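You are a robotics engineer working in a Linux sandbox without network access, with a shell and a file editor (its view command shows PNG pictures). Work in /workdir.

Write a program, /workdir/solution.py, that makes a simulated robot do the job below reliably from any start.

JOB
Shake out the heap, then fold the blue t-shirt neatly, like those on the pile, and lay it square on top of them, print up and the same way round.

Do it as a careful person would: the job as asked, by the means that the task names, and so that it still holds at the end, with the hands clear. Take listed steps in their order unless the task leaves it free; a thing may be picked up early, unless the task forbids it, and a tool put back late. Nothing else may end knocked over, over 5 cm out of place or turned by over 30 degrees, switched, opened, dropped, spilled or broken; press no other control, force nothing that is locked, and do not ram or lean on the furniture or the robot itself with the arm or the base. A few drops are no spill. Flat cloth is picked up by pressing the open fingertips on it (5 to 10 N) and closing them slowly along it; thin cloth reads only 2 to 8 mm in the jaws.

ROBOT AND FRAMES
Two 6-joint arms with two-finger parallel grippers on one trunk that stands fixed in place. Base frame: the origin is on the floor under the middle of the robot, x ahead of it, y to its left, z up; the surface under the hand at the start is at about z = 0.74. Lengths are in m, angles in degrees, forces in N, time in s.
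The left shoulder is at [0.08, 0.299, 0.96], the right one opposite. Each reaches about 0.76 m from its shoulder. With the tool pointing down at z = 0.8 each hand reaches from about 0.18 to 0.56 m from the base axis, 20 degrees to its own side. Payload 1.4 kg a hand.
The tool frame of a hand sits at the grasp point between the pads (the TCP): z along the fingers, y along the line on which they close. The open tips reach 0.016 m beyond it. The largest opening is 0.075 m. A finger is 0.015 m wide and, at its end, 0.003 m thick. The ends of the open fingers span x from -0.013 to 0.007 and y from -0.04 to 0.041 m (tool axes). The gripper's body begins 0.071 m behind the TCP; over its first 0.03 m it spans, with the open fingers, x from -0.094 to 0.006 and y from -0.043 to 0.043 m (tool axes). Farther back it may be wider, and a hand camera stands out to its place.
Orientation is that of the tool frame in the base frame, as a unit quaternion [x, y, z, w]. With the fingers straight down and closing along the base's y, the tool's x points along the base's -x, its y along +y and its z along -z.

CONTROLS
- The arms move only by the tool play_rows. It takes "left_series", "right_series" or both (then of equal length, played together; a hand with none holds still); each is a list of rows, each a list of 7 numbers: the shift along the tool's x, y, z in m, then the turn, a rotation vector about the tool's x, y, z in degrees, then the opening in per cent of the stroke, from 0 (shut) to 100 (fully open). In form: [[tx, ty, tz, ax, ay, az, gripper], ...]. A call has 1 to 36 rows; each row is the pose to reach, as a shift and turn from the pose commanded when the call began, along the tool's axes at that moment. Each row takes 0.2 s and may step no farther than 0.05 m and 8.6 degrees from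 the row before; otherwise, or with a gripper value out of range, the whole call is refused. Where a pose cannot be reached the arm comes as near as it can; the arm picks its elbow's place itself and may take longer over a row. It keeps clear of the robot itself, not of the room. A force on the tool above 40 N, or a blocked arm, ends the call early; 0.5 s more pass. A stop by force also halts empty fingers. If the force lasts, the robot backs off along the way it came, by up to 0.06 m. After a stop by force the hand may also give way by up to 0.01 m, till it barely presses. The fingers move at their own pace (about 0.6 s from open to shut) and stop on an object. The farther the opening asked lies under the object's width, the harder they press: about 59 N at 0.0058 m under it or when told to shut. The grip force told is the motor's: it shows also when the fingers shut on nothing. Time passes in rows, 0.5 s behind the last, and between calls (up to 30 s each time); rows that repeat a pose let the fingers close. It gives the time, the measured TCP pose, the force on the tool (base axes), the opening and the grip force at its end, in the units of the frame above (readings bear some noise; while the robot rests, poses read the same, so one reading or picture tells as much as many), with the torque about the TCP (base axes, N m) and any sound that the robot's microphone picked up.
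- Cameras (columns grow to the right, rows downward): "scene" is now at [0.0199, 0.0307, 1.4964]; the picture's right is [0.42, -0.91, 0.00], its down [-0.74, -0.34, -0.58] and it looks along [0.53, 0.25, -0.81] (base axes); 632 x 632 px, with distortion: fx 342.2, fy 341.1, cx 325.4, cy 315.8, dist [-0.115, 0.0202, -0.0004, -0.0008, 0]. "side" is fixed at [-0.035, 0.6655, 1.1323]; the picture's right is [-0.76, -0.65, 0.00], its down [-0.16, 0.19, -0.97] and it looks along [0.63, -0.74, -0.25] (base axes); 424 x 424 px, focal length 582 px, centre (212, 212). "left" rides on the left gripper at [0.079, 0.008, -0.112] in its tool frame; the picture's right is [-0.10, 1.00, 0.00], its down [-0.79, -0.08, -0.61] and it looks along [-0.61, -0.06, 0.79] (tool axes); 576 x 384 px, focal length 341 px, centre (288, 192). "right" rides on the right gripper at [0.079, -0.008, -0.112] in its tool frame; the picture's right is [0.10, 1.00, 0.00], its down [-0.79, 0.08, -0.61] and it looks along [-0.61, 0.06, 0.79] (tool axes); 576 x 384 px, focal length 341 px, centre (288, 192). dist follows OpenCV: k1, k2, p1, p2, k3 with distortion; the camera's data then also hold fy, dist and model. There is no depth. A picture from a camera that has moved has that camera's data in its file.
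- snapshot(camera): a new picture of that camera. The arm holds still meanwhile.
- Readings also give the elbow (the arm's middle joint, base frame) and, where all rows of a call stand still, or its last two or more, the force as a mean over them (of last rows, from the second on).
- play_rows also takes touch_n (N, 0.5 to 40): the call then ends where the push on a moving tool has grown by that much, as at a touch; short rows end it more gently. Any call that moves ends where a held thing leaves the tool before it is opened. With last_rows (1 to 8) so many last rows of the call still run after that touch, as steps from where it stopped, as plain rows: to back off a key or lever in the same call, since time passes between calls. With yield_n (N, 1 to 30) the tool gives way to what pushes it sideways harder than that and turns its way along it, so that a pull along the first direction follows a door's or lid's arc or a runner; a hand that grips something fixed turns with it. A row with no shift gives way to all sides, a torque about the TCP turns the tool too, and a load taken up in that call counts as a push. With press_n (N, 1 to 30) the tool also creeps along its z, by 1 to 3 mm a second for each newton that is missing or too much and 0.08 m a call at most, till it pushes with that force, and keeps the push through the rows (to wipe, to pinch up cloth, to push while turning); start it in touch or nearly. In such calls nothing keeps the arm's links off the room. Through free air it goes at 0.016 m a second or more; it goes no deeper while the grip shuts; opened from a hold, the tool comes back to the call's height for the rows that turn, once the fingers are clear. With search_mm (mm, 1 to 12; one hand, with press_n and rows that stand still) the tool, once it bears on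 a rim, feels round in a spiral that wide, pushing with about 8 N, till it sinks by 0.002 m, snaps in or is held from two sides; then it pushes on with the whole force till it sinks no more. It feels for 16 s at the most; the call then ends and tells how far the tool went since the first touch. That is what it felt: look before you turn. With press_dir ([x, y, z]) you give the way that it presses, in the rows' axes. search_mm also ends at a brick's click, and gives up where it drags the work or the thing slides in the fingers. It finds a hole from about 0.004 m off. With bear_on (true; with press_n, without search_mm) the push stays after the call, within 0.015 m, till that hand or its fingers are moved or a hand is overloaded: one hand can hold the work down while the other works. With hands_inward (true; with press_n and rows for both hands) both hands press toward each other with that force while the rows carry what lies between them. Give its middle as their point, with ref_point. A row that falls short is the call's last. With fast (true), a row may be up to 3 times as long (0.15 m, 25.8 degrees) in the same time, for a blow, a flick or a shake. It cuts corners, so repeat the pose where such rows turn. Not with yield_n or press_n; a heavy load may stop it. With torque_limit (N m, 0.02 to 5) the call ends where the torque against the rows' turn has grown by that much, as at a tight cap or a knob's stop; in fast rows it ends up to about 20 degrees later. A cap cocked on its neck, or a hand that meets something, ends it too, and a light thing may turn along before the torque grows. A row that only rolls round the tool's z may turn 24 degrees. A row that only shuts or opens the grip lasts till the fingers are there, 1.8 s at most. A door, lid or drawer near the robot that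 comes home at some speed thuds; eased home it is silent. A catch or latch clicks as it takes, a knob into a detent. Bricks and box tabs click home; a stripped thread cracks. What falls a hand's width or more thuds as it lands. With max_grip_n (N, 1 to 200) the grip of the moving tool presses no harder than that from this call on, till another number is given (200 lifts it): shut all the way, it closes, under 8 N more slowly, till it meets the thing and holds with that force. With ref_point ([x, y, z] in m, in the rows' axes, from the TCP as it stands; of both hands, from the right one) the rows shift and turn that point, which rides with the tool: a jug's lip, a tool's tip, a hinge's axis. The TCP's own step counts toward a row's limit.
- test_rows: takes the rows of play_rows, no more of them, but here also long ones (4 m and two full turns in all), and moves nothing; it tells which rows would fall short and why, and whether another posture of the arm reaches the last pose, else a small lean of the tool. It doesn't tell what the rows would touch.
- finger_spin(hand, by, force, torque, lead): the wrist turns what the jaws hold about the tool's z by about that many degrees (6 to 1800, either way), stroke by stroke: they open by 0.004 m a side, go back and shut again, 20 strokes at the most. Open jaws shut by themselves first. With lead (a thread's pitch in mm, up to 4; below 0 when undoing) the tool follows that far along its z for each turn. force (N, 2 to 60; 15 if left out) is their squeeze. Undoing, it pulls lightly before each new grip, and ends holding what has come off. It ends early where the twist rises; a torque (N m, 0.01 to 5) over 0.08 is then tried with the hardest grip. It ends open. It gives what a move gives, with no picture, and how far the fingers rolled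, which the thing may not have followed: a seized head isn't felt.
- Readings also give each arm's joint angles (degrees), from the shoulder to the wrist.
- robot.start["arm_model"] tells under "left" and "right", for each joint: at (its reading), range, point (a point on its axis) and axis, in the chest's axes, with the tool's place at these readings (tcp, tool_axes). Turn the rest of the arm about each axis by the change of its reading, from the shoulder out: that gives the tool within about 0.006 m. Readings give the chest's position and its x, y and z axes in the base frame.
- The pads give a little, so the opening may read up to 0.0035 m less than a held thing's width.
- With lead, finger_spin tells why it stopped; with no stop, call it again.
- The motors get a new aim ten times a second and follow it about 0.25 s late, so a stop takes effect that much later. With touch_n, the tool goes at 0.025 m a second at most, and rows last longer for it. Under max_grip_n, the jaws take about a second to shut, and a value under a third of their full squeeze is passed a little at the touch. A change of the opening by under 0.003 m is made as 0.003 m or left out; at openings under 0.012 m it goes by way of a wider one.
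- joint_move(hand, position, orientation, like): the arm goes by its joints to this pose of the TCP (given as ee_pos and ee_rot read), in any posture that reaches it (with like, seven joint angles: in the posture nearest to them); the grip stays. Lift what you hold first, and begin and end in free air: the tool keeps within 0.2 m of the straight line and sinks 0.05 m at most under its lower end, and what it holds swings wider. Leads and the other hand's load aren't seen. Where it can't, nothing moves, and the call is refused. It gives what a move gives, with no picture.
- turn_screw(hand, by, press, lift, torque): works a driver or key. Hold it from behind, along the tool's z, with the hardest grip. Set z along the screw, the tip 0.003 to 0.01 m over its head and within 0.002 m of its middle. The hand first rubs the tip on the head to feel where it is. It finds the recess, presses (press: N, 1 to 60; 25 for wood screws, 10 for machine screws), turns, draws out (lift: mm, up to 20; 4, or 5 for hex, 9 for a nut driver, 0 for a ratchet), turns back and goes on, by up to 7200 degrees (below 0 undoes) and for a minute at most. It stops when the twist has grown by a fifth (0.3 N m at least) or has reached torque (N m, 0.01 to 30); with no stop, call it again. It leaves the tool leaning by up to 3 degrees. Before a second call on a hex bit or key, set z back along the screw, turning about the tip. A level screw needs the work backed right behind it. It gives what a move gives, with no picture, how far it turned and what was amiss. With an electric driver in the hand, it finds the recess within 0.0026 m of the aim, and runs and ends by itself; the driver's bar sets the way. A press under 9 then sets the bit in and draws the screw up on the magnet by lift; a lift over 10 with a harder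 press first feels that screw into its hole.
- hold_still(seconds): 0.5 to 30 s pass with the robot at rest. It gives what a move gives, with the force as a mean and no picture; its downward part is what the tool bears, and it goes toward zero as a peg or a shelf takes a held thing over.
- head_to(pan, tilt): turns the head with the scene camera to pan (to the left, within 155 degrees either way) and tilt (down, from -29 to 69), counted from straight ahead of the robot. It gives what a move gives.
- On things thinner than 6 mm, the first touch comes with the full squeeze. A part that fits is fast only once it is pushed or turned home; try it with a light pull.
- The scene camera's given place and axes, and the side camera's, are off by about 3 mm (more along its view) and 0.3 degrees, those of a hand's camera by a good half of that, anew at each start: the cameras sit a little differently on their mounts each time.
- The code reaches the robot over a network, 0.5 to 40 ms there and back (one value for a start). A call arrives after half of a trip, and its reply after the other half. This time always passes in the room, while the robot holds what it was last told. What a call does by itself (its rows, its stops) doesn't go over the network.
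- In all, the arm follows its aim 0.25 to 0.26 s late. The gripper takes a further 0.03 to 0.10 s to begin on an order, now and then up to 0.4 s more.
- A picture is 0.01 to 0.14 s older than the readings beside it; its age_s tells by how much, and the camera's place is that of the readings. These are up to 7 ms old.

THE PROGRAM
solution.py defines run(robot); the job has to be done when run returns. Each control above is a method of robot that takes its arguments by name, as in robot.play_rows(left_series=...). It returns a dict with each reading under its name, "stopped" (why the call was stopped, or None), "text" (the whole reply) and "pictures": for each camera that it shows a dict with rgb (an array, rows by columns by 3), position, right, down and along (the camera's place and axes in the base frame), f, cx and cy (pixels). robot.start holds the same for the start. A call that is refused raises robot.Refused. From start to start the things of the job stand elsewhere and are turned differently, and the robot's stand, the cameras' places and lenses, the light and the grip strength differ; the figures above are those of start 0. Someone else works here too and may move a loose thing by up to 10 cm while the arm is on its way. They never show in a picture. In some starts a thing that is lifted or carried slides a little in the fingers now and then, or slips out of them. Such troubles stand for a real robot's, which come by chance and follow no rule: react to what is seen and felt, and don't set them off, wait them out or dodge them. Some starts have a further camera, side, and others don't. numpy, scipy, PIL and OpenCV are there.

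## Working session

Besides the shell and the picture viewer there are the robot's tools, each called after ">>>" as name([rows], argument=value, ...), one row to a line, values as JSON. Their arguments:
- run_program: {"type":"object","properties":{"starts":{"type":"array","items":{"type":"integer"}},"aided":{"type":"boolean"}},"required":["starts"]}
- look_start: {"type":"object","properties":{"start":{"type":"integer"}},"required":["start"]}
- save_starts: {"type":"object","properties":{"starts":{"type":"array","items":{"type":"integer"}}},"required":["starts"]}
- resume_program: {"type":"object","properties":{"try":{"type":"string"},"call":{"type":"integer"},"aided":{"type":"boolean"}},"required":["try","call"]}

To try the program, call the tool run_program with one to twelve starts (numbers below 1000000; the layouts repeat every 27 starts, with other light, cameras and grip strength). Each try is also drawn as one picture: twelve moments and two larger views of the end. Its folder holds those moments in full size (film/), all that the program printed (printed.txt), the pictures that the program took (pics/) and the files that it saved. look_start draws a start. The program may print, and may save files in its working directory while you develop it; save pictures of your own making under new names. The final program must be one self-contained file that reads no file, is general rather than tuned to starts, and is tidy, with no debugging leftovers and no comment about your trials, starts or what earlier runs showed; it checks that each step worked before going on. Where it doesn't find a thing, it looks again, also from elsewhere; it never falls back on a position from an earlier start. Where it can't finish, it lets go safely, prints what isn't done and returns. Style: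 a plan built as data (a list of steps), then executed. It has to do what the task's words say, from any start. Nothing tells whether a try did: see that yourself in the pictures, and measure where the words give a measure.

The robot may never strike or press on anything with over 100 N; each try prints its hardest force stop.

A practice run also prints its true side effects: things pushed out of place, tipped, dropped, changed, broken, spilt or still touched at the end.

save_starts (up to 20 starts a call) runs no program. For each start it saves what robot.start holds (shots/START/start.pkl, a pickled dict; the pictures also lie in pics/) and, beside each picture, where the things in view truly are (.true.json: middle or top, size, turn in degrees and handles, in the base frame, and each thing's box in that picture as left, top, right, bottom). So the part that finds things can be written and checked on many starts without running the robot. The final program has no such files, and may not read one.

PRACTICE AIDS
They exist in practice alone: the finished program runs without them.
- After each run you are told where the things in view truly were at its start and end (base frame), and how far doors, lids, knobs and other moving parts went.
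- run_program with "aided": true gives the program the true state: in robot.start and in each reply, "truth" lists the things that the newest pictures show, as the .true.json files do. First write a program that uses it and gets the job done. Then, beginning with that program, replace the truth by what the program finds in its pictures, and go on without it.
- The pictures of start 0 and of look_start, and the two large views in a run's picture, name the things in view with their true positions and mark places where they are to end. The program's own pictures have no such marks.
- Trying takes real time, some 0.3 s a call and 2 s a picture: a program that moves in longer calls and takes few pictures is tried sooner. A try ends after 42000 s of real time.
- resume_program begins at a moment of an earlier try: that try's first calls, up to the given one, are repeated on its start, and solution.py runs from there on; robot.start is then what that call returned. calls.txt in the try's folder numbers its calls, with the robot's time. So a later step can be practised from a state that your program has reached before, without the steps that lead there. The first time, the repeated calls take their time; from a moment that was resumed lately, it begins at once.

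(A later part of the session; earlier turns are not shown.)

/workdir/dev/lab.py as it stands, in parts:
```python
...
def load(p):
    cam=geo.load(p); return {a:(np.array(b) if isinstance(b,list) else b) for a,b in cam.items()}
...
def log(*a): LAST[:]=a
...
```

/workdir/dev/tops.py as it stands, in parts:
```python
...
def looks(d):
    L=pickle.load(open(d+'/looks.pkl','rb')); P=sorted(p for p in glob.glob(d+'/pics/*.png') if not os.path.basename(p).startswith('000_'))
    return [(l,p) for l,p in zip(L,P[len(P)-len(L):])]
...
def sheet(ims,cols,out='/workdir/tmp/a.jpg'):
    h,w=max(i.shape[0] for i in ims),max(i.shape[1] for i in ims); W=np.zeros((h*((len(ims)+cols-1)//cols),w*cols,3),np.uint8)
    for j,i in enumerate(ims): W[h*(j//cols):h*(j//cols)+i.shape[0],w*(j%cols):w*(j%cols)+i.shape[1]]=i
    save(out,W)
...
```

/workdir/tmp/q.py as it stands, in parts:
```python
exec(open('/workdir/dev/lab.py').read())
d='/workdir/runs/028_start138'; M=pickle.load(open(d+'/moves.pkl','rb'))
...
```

View /workdir/tmp/a.jpg

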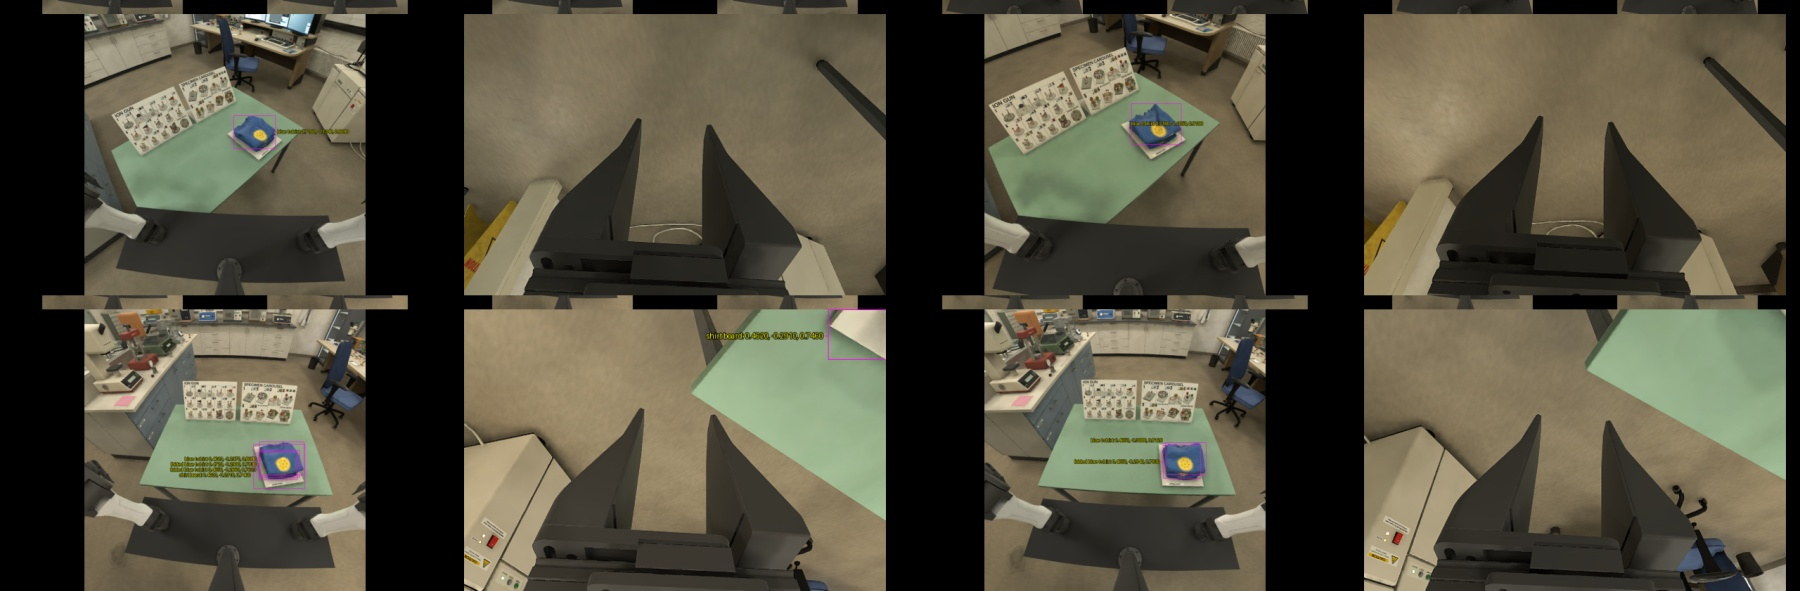

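```bash
cd /workdir; grep "STEP\|misfit\|collar\|shoulder depth" runs/035_start176/log.txt | cut -c1-120 | sed -n 5,70p; S=300 C=6 python3 dev/all.py 035 "flat,one side" 176 182 181 179
```

```text
STEP spread the shirt t 58.0
  body misfit 0.0031 area 0.125 [0.605 0.181] -1.7
STEP swing it out flat t 76.2
  collar 8.2 0.006123032510280721 0.012000000000000122
  flat misfit 0.0031 area 0.168 sun 0.0060 [0.429 0.355] -86.45 [0.172 0.002]
  shoulder depth 0.001
  collar 8.2 0.006123032510280721 0.012000000000000122
  flat misfit 0.0031 area 0.168 sun 0.0060 [0.429 0.355] -86.45 [0.172 0.002]
  shoulder depth 0.001
STEP fold its far side in t 98.5
  collar 9.1 0.005071643829345815 0.024000000000000132
  one side misfit 0.0047 area 0.137 [0.472 0.363] -76.625 [0.005 0.024]
STEP turn it on its back t 115.2
  body misfit 0.0076 area 0.137 [ 0.471 -0.061] -85.5
STEP swing it out flat t 134.3
  collar 8.9 0.007334102034568898 -0.005999999999999894
  flat misfit 0.0068 area 0.126 sun 0.0064 [0.55  0.329] -105.375 [ 0.154 -0.119]
  body misfit 0.0044 area 0.126 [ 0.433 -0.114] -94.625
STEP swing it out flat t 151.6
  collar 3.8 -0.006769578814506419 -0.027999999999999914
  flat misfit 0.0076 area 0.125 sun 0.0057 [0.545 0.326] -103.425 [ 0.149 -0.124]
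  body misfit 0.0040 area 0.125 [ 0.456 -0.101] -89.55
STEP swing it out flat t 169.7
STEP spread the shirt t 186.3
STEP spread the shirt t 231.6
  body misfit 0.0058 area 0.092 [0.533 0.202] 8.05
STEP swing it out flat t 254.0
  collar -0.0 0.07900000000000011 -0.06999999999999995
  flat misfit 0.0093 area 0.110 sun 0.0055 [0.393 0.36 ] -85.825 [ 0.407 -0.078]
  body misfit 0.0049 area 0.110 [ 0.428 -0.107] -86.8
STEP swing it out flat t 271.8
  body misfit 0.0055 area 0.113 [ 0.429 -0.109] -91.125
STEP swing it out flat t 293.8
  body misfit 0.0058 area 0.111 [ 0.445 -0.103] -87.7
STEP swing it out flat t 314.9
```

View /workdir/tmp/a.jpg

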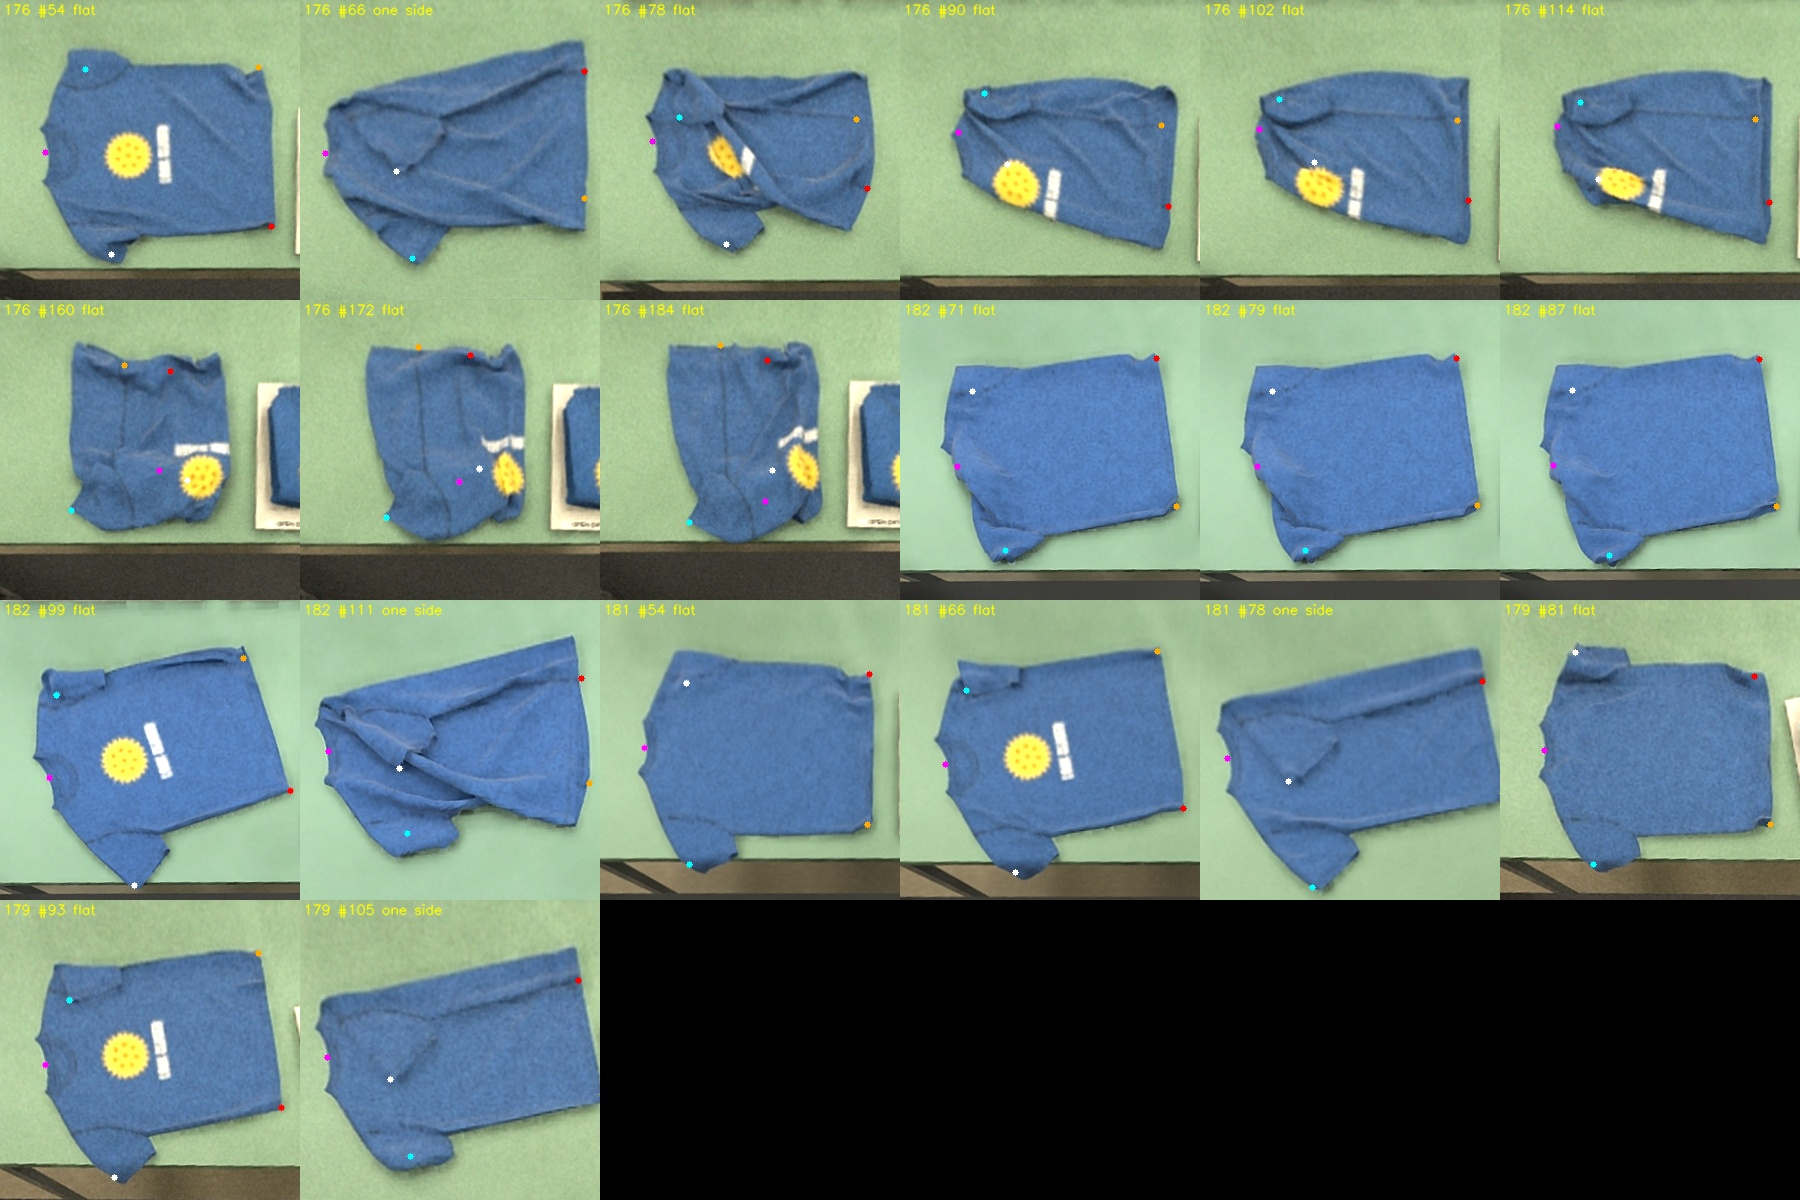

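```bash
cd /workdir; cat > tmp/v.py <<'E'
import re,glob
for d in sorted(glob.glob('/workdir/runs/02[678]_*')+glob.glob('/workdir/runs/035_*')):
    txt=open(d+'/log.txt').read(); out=[]
    for part in txt.split('STEP ')[1:]:
        name=part[:12]
        if name.startswith(('swing','turn it on','fold its far')):
            pre=part.split('LOOK pinched')[0]; w=re.findall(r'w=([\d.]+)',pre)[-2:] if 'LOOK pinched' in part else ''
            a=re.findall(r'(flat|one side|body) misfit ([\d.]+) area ([\d.]+)',part)
            out.append({'swing':'SW','turn ':'TB','fold ':'FAR'}[name[:5]]+'('+'/'.join(w)+')'+(' %s%.0f,%.0f'%(a[0][0][0],float(a[0][1])*1e4,float(a[0][2])*1e3) if a else ''))
        elif name.startswith('spread'): out.append('sp')
        elif name.startswith('fold its near'): out.append('NEAR')
        elif name.startswith(('draw','fold it in')): out.append('ok')
    print(d[-12:],' '.join(out))
E
python3 tmp/v.py; S=300 C=6 python3 dev/all.py 035 "pinched:hand" 176 182 028_start148 >/dev/null; cat > tmp/w.py <<'E'
exec(open('/workdir/dev/lab.py').read())
ims=[]
for d in sorted(glob.glob('/workdir/runs/028_*')+glob.glob('/workdir/runs/035_*')):
    L=list(looks(d))
    for i,(l,p) in enumerate(L):
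        if l['tag']=='one side':
            l2,p2=L[i-2]
            if l2['tag']!='pinched': continue
            im=cv2.resize(load(p2)['rgb'][40:340,140:440],(240,240)); im=np.clip(im*1.4,0,255).astype(np.uint8)
            cv2.putText(im,d[-3:]+' %.1f'%(1000*l2['r']['right_gripper_width']),(3,14),0,0.5,(255,255,0),1,cv2.LINE_AA); ims.append(im)
sheet(ims,8)
E
python3 tmp/w.py
```

```text
s/026_start0 
027_start108 sp FAR()
027_start109 sp sp sp sp sp sp sp
027_start110 sp sp
027_start111 sp FAR()
027_start112 sp FAR(3.1/2.1) ok
027_start113 sp FAR(3.1/4.2) ok
027_start114 sp FAR(4.3/3.6) ok
027_start116 sp FAR(3.6/4.1) ok
027_start121 sp FAR(3.7/3.3) ok
027_start123 sp FAR(6.5/3.8) ok
027_start124 sp sp sp
027_start129 sp FAR(3.2/3.1) ok
028_start135 sp sp sp SW() f38,158 SW() f25,165 FAR(2.7/4.9) o25,134 ok ok
028_start136 sp sp SW() TB(3.0/3.0) b87,117 sp SW() f50,168 FAR(2.1/3.9) o33,139 TB(3.3/3.3) b71,127 sp
028_start137 sp sp sp sp SW() f20,141 FAR(4.5/3.0) o31,140 ok ok
028_start138 sp sp sp sp sp sp
028_start139 sp SW() f32,153 SW() sp sp sp sp SW() f35,174 FAR(2.3/3.5) o36,142 ok ok
028_start141 sp sp sp SW() TB(2.6/3.8) b69,125 SW() b80,115 sp SW() f29,154 FAR(3.2/3.2) o30,131 ok sp
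028_start142 sp SW() f31,165 FAR(3.2/2.7) o36,142 ok ok
028_start143 sp sp SW() f30,165 FAR(3.2/3.2) o30,137 ok ok
028_start144 sp sp SW() sp sp SW() TB(3.7/3.2) b72,123 SW() b87,119 sp
028_start148 sp sp SW() f31,169 FAR(3.0/2.0) o47,131 sp sp sp
028_start151 sp sp SW() TB(3.2/4.9) b74,111 sp SW() f51,172 FAR(5.0/4.8) o38,147 ok ok
028_start158 sp sp SW() f36,146 FAR(3.5/3.0) o26,135 ok ok sp sp
035_start164 sp sp sp sp SW(5.0/2.6) f23,152 FAR(4.6/3.6) o32,138 ok ok
035_start168 sp SW(3.2/1.9) f27,147 FAR(3.2/2.9) o30,140 ok ok
035_start174 sp sp sp SW(3.5/1.6) f30,167 FAR(3.0/3.2) o54,137 ok ok sp sp sp
035_start175 sp sp SW(3.5/2.4) b30,151 SW(37.4/3.5) f41,142 FAR(3.5/3.3) o37,139 ok ok
035_start176 sp sp SW(3.8/1.9) f31,168 FAR(2.9/2.1) o47,137 TB(2.7/2.1) b76,137 SW(2.3/2.3) f68,126 SW(2.1/2.7) f76,125 SW(2.1/2.5) sp sp SW(2.9/2.1) f93,110 SW(4.4/3.8) b55,113 SW(4.4/4.4) b58,111 SW()
035_start177 sp sp SW(3.5/2.4) f35,169 FAR(2.1/3.8) o31,141 ok ok sp sp sp sp
035_start179 sp sp sp sp SW(3.7/2.6) TB(3.4/3.4) f48,175 FAR(3.1/2.9) o32,140 ok ok
035_start180 sp sp SW(2.9/2.1) f24,163 FAR(3.1/4.7) o34,136 ok ok
035_start181 sp sp SW(3.7/2.7) TB(3.7/3.1) f56,175 FAR(3.4/4.1) o36,142 ok ok
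035_start182 sp sp sp SW(3.5/3.2) TB() TB() TB(2.1/4.2) f45,174 FAR(2.8/1.8) o35,135 sp sp
035_start185 sp sp SW(4.0/2.0) f37,161 FAR(3.3/3.0) o38,142 ok ok
035_start187 sp sp SW(3.6/1.7) f34,151 FAR(3.6/3.0) o33,134 ok ok sp sp sp spTraceback (most recent call last):
  File "/workdir/tmp/w.py", line 10, in <module>
    cv2.putText(im,d[-3:]+' %.1f'%(1000*l2['r']['right_gripper_width']),(3,14),0,0.5,(255,255,0),1,cv2.LINE_AA); ims.append(im)
                                        ~~~~~~~^^^^^^^^^^^^^^^^^^^^^^^
KeyError: 'right_gripper_width'
```

View /workdir/tmp/a.jpg

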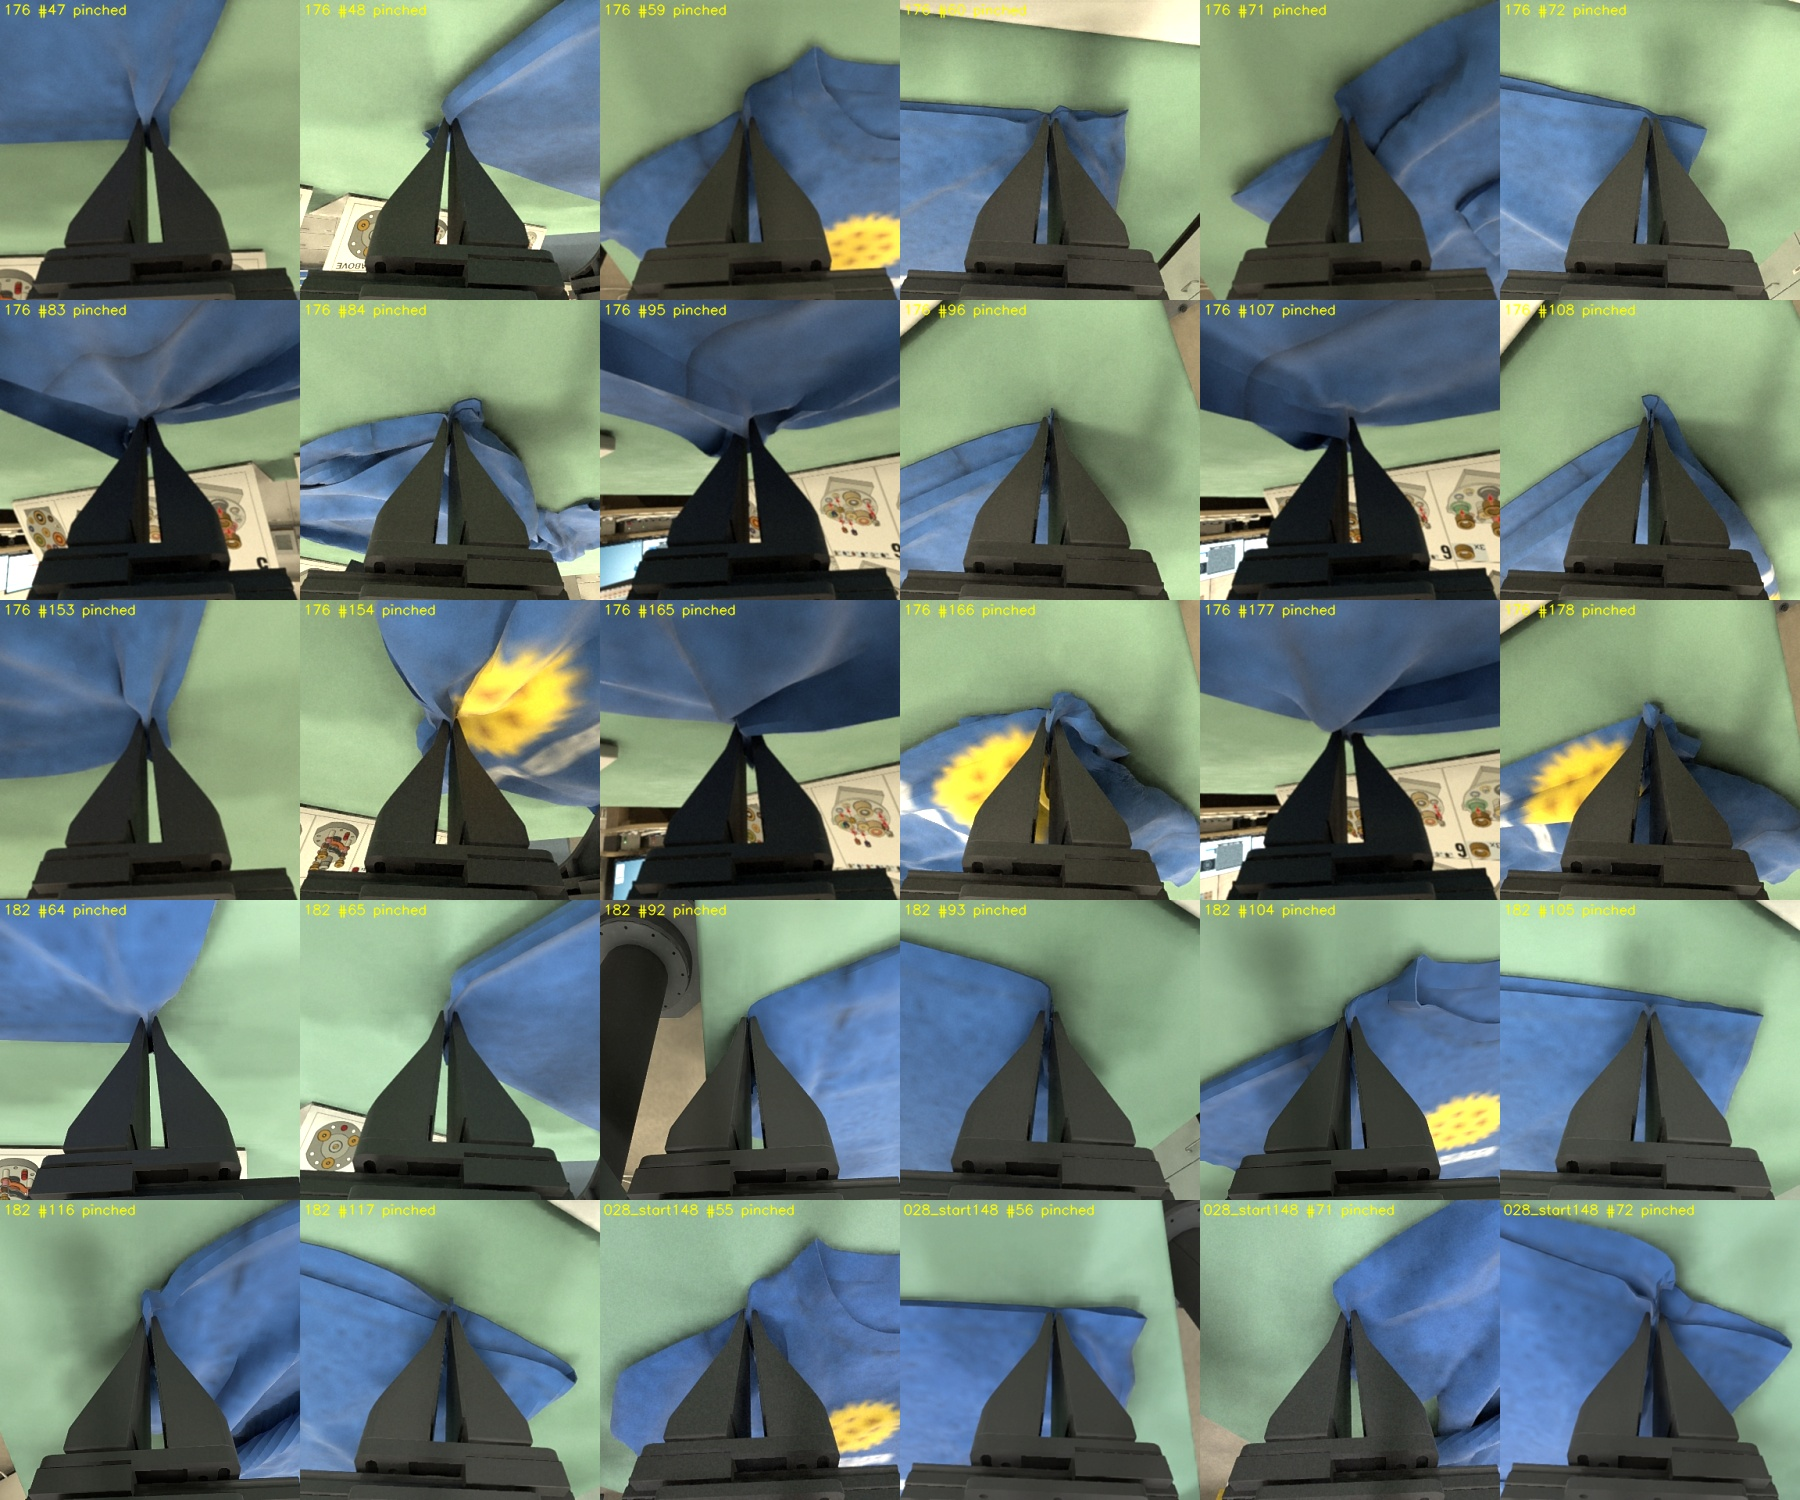

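```bash
cd /workdir && cat dev/p0_head.py && cat dev/p1_arm.py
```

```text
import itertools
import math

import cv2
import numpy as np
from scipy import ndimage
from scipy.optimize import least_squares
from scipy.spatial.distance import cdist
from scipy.spatial.transform import Rotation

TABLE, PILE_TOP, STACK_TOP = 0.74, 0.793, 0.811
FOLDED, BOARD = np.array([0.244, 0.215]), np.array([0.30, 0.25])
HANDS = ("left", "right")


class Trouble(Exception):
    """A step did not work out."""


def heading(vector):
    return math.degrees(math.atan2(vector[1], vector[0]))


def unit(angle):
    return np.array([math.cos(math.radians(angle)), math.sin(math.radians(angle))])


def wrap(angle):
    return (angle + 180) % 360 - 180


def distance(a, b):
    return float(np.linalg.norm(np.asarray(a) - b))


def to_base(origin, angle, points):
    """Points given along and to the left of a heading, in the base frame."""
    return origin + np.asarray(points) @ np.array([unit(angle), unit(angle + 90)])


def to_local(origin, angle, points):
    return (np.asarray(points) - origin) @ np.array([unit(angle), unit(angle + 90)]).T


# ---------------------------------------------------------------- arm geometry
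# A pose is (x, y, z, yaw, tilt, bank): the fingertips are at x, y, z and pinch a ridge that runs along the heading yaw.
# The fingers lean from straight down by tilt toward that heading, and by bank about the ridge to its left.

SHOULDER = {"left": np.array([0.06, 0.3, 0.96]), "right": np.array([0.06, -0.3, 0.96])}
UPPER_ARM, FOREARM, FOREARM_BEND = 0.264, math.hypot(0.245, 0.06), math.atan2(0.06, 0.245)
JOINT_LOW, JOINT_HIGH = np.array([-140, -60, 6, -82, 10, -110]), np.array([140, 110, 164, 82, 170, 110])
PLATE_LOW, PLATE_HIGH = np.array([-0.3, -0.42, 0.765]), np.array([0.157, 0.42, 0.842])
HAND_POINTS = np.array([[0, 0, -0.016], [-0.02, 0, -0.061], [-0.042, 0, -0.106], [-0.044, 0, -0.146], [0.079, 0, -0.128]])
RADII_AT_PLATE = np.array([0.04] * 4 + [0.069] * 2 + [0.033, 0.059, 0.059, 0.068, 0.058])
RADII_AT_PILE = np.array([0.04] * 6 + [-1, 0.018, 0.043, 0.044, 0.034])
RADII_AT_ARM = np.array([0.075, 0.051, 0.051, 0.051, 0.03, 0.064, 0.025, 0.028, 0.039, 0.044, 0.008])
PINCH_REACH, FINGERTIP, ARM_GAP = 0.675, 0.016, 0.035


def tool_axes(poses):
    return Rotation.from_euler("ZXY", poses[..., [3, 5, 4]] * [1, 1, -1] + [0, 0, 180], degrees=True).as_matrix()


def tool_frame(pose):
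    """Place and axes of the tool frame at a pose."""
    axes = tool_axes(pose)
    return pose[:3] - FINGERTIP * axes[:, 2], axes


def pose_of(tip, turn):
    yaw, bank, pitch = turn.as_euler("ZXY", degrees=True)
    return np.array([*tip, yaw, wrap(180 - pitch), bank])


def blend(a, b, share):
    """The pose that lies this share of the shortest way from one pose to another."""
    first, last = (Rotation.from_matrix(tool_axes(pose)) for pose in (a, b))
    return pose_of((a + share * (b - a))[:3], Rotation.from_rotvec(share * (last * first.inv()).as_rotvec()) * first)


def turn_between(a, b):
    """The most that the tool turns while its angles change evenly from one pose to another."""
    yaw, tilt, bank = (b - a)[3:6]
    return math.sqrt(yaw**2 + tilt**2 + bank**2 + max(0, *(-2 * yaw * tilt * math.sin(math.radians(pose[5])) for pose in (a, b))))


def solve_arm(hand, poses):
    """Joint angles, spare reach, and points along the forearm and hand."""
    axes = tool_axes(poses)
    x, y, z = np.moveaxis(axes, -1, 0)
    wrist = poses[:, :3] - 0.1823 * z - 0.044 * x - SHOULDER[hand]
    swing = np.arctan2(wrist[:, 1], wrist[:, 0])
    out, up = np.stack([np.cos(swing), np.sin(swing), 0 * swing], axis=-1), np.array([0.0, 0.0, 1.0])
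    aside = np.arcsin(np.clip(z[:, 1] * out[:, 0] - z[:, 0] * out[:, 1], -1, 1))
    pitch = np.arctan2(-z[:, 2], (z * out).sum(axis=1))
    r, h = (wrist * out).sum(axis=1) - 0.02 - 0.074 * np.cos(pitch), wrist[:, 2] + 0.074 * np.sin(pitch)
    d = np.clip(np.hypot(r, h), 0.02, UPPER_ARM + FOREARM - 1e-6)
    upper = np.arctan2(h, r) + np.arccos((UPPER_ARM**2 + d * d - FOREARM**2) / (2 * UPPER_ARM * d))
    fore = upper - np.arccos((d * d - UPPER_ARM**2 - FOREARM**2) / (2 * UPPER_ARM * FOREARM)) - FOREARM_BEND
    level = -out * np.sin(pitch)[:, None] - up * np.cos(pitch)[:, None]
    roll = np.arctan2(-(y * level).sum(axis=1), (x * level).sum(axis=1))
    joints = np.degrees(np.stack([swing, np.pi / 2 - upper, upper - fore, pitch + fore, np.pi / 2 + aside, roll], axis=-1))
    elbow = out * (0.02 + UPPER_ARM * np.cos(upper))[:, None] + up * UPPER_ARM * np.sin(upper)[:, None]
    forearm_end = out * (r + 0.02)[:, None] + up * h[:, None]
    arm = np.stack([elbow + t * (forearm_end - elbow) for t in (0, 0.25, 0.5, 0.75, 1)] + [wrist], axis=1)
    points = np.concatenate([SHOULDER[hand] + arm, poses[:, None, :3] + np.einsum("kj,nij->nki", HAND_POINTS, axes)], axis=1)
    return joints, UPPER_ARM + FOREARM - np.hypot(r, h), points


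def arm_gaps(left_poses, right_poses):
    """The gap between the arms for each left pose (rows) with each right pose (columns)."""
    left, right = solve_arm("left", left_poses)[2], solve_arm("right", right_poses)[2]
    gaps = cdist(left.reshape(-1, 3), right.reshape(-1, 3)).reshape(*left.shape[:2], *right.shape[:2])
    return (gaps - RADII_AT_ARM[:, None, None] - RADII_AT_ARM).min(axis=(1, 3))


TURNS = np.array(sorted(((0, 0, 0, yaw, tilt, 0) for yaw in range(-120, 121, 6) for tilt in range(-120, 121, 3)), key=np.linalg.norm), float)
BANKED_TURNS = np.array(sorted(itertools.product([0], [0], [0, 0.015, 0.03], *[range(-60, 61, 6)] * 3), key=lambda turn: math.hypot(1200 * turn[2], *turn[3:])))


def facing(hand, point, z, tilt=8.0, yaw=None):
    """A pose over a point with the hand facing away from its shoulder, or turned from there toward yaw."""
    away = heading(np.asarray(point[:2]) - SHOULDER[hand][:2])
    return np.array([point[0], point[1], z, away + (0 if yaw is None else np.clip(yaw - away, -95, 95)), tilt, 0])


# ---------------------------------------------------------------- moving

class Arms:
    """Plays paths of poses and keeps track of what each hand was last told."""

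    def __init__(self, robot):
        self.robot, self.reading = robot, robot.start
        self.pose, self.frame, self.unsure, self.pile = {}, {}, set(), None
        self.opening = {hand: 100.0 if self.width(hand) > 0.01 else 0.0 for hand in HANDS}
        for hand in HANDS:
            self.adopt_reading(hand)

    def position(self, hand):
        return self.reading[hand + "_ee_pos"] + Rotation.from_quat(self.reading[hand + "_ee_rot"]).apply([0, 0, FINGERTIP])

    def width(self, hand):
        return self.reading[hand + "_gripper_width"]

    def holds(self, hand):
        return self.opening[hand] < 10 and self.width(hand) > 0.0007

    def adopt_reading(self, hand):
        turn = Rotation.from_quat(self.reading[hand + "_ee_rot"])
        self.pose[hand] = pose_of(self.position(hand), turn)
        self.frame[hand] = (np.array(self.reading[hand + "_ee_pos"]), turn.as_matrix())
        self.unsure.add(hand)

    def anchor(self, hand):
        """Tells a hand its pose outright, so that later shifts start from a known place."""
        place, axes = self.frame[hand]
        self.reading = self.robot.joint_move(hand=hand, position=place.tolist(), orientation=Rotation.from_matrix(axes).as_quat().tolist())
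        self.unsure.discard(hand)

    def allowed(self, hand, poses):
        """Which poses are in reach and keep the hand off table, pile, base plate and its own shoulder."""
        joints, spare, points = solve_arm(hand, poses)
        to_plate = np.linalg.norm(points - np.clip(points, PLATE_LOW, PLATE_HIGH), axis=-1) - RADII_AT_PLATE
        heights = points[..., 2] + np.maximum(TABLE - poses[:, 2:3], 0)
        beside_pile = np.linalg.norm((np.abs(to_local(*self.pile, points[..., :2])) - FOLDED / 2).clip(0), axis=-1) if self.pile else 1
        to_pile = np.hypot(beside_pile, (heights - STACK_TOP).clip(0)) - RADII_AT_PILE
        return ((spare > 0.006) & (np.abs(poses[:, 4] - 55) < 71) & (np.abs(poses[:, 5]) < 85) & np.all((joints > JOINT_LOW) & (joints < JOINT_HIGH), axis=1)
                & (to_plate.min(axis=1) > 0.008) & (to_pile.min(axis=1) > 0) & (heights[:, -1] > TABLE + 0.038)
                & (np.linalg.norm(points[:, 4:] - SHOULDER[hand], axis=-1).min(axis=1) > 0.12))

    def near_poses(self, hand, pose, count):
        """Some allowed poses at this place, the least turned first; if there are none, at the nearest place with some."""
        pose, turns = np.array(pose, float), BANKED_TURNS if pose[5] else TURNS
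        for _ in range(40):
            options = np.empty((0, 6))
            for some in np.split(turns, [200, 1000]):
                options = np.vstack([options, (pose + some)[self.allowed(hand, pose + some)]])
                if len(options) >= count:
                    break
            if len(options):
                return options[:count]
            away = pose[:2] - SHOULDER[hand][:2]
            pose[:2] += 0.006 * (-away / np.linalg.norm(away) if np.linalg.norm(away) > 0.5 and pose[0] > 0.24 else unit(0))
        raise Trouble(f"the {hand} hand cannot reach its place")

    def resolved(self, wishes):
        """Allowed poses near the wished ones that keep the arms apart, and the gap between the arms."""
        poses = {hand: np.array(wishes.get(hand, self.pose[hand]), float)[None] for hand in HANDS}
        if all(self.allowed(hand, poses[hand])[0] for hand in wishes) and arm_gaps(*poses.values()) > ARM_GAP:
            return {hand: poses[hand][0] for hand in wishes}, ARM_GAP
        for count, stride in ((6, 1), (60, 1), (300, 5)):
            left, right = (self.near_poses(hand, poses[hand][0], count)[::stride] if hand in wishes else poses[hand] for hand in HANDS)
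            gaps = arm_gaps(left, right)
            if gaps.max() > ARM_GAP:
                break
        turned = [np.linalg.norm((some - poses[hand])[:, 3:], axis=1) for hand, some in zip(HANDS, (left, right))]
        cost = np.hypot(turned[0][:, None], turned[1]) + 3000 * np.maximum(ARM_GAP - gaps, 0)
        i, j = np.unravel_index(np.argmin(cost), cost.shape)
        return {hand: pose for hand, pose in zip(HANDS, (left[i], right[j])) if hand in wishes}, gaps[i, j]

    def rows_through(self, paths, step, turn):
        """Pose and opening of each hand, row by row, along waypoints (pose, opening); None keeps what was."""
        def needed(a, b):
            return max(1, *(math.ceil(max(distance(a[hand][:3], b[hand][:3]) / step, turn_between(a[hand], b[hand]) / turn) - 0.03)
                            for hand in a))

        def settled(row):
            poses = self.resolved({hand: state[:6] for hand, state in row.items()})[0]
            return {hand: np.append(poses[hand], row[hand][6]) for hand in row}

        def between(a, b, count):
            return [{hand: a[hand] + (b[hand] - a[hand]) * k / count for hand in a} for k in range(1, count + 1)]

        rows = [{hand: np.append(self.pose[hand], self.opening[hand]) for hand in paths}]
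        for waypoint in zip(*paths.values()):
            goal = {hand: np.append(rows[-1][hand][:6] if pose is None else pose, rows[-1][hand][6] if opening is None else opening)
                    for hand, (pose, opening) in zip(paths, waypoint)}
            if all(pose is None for pose, _ in waypoint):
                rows.append(goal)
                continue
            goal = settled(goal)
            for row in [settled(row) for row in between(rows[-1], goal, needed(rows[-1], goal))[:-1]] + [goal]:
                rows += between(rows[-1], row, needed(rows[-1], row))
        return rows[1:]

    def play(self, paths, speed=0.225):
        """Moves the named hands together through their waypoints."""
        fast, shortfalls = speed > 0.24, 0
        limits = speed * 0.2, min(24.0, 34 * speed) if fast else 8.0
        rows = self.rows_through(paths, *limits)
        while rows:
            played = self.play_rows(rows[:36], fast)
            rows = rows[played:]
            if self.reading["stopped"]:
                raise Trouble(self.reading["stopped"])
            if "out of reach" in self.reading["text"]:
                shortfalls += 1
                if shortfalls > 4:
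                    raise Trouble("an arm keeps falling short of its path")
                rows = self.rows_through({hand: [(row[hand][:6], row[hand][6]) for row in rows] for hand in paths}, *limits)

    def play_rows(self, rows, fast):
        """Plays rows in one call and returns how many of them were played."""
        series = {}
        for hand in rows[0]:
            origin, axes = self.frame[hand]
            series[hand + "_series"] = [
                [*((tool_frame(row[hand])[0] - origin) @ axes).tolist(),
                 *Rotation.from_matrix(axes.T @ tool_axes(row[hand])).as_rotvec(degrees=True).tolist(),
                 float(np.clip(row[hand][6], 0, 100))] for row in rows]
        self.reading = self.robot.play_rows(**series, fast=fast)
        cut_short = self.reading["stopped"] or "out of reach" in self.reading["text"]
        last = len(rows) - 1
        if cut_short:
            last = int(np.argmin([sum(distance(row[hand][:3], self.position(hand)) for hand in row) for row in rows]))
        for hand, state in rows[last].items():
            self.pose[hand], self.opening[hand], self.frame[hand] = state[:6].copy(), state[6], tool_frame(state)
        log_move(self, rows[0], rows)  # DEV
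        if cut_short:
            for hand in rows[0]:
                self.adopt_reading(hand)
        return last + 1

    def shifted(self, hand, up=0.0, back=0.0):
        """The hand's pose, raised and drawn back along the fingers."""
        return self.pose[hand] + [*([0, 0, up] - back * tool_axes(self.pose[hand])[:, 2]), 0, 0, 0]
```

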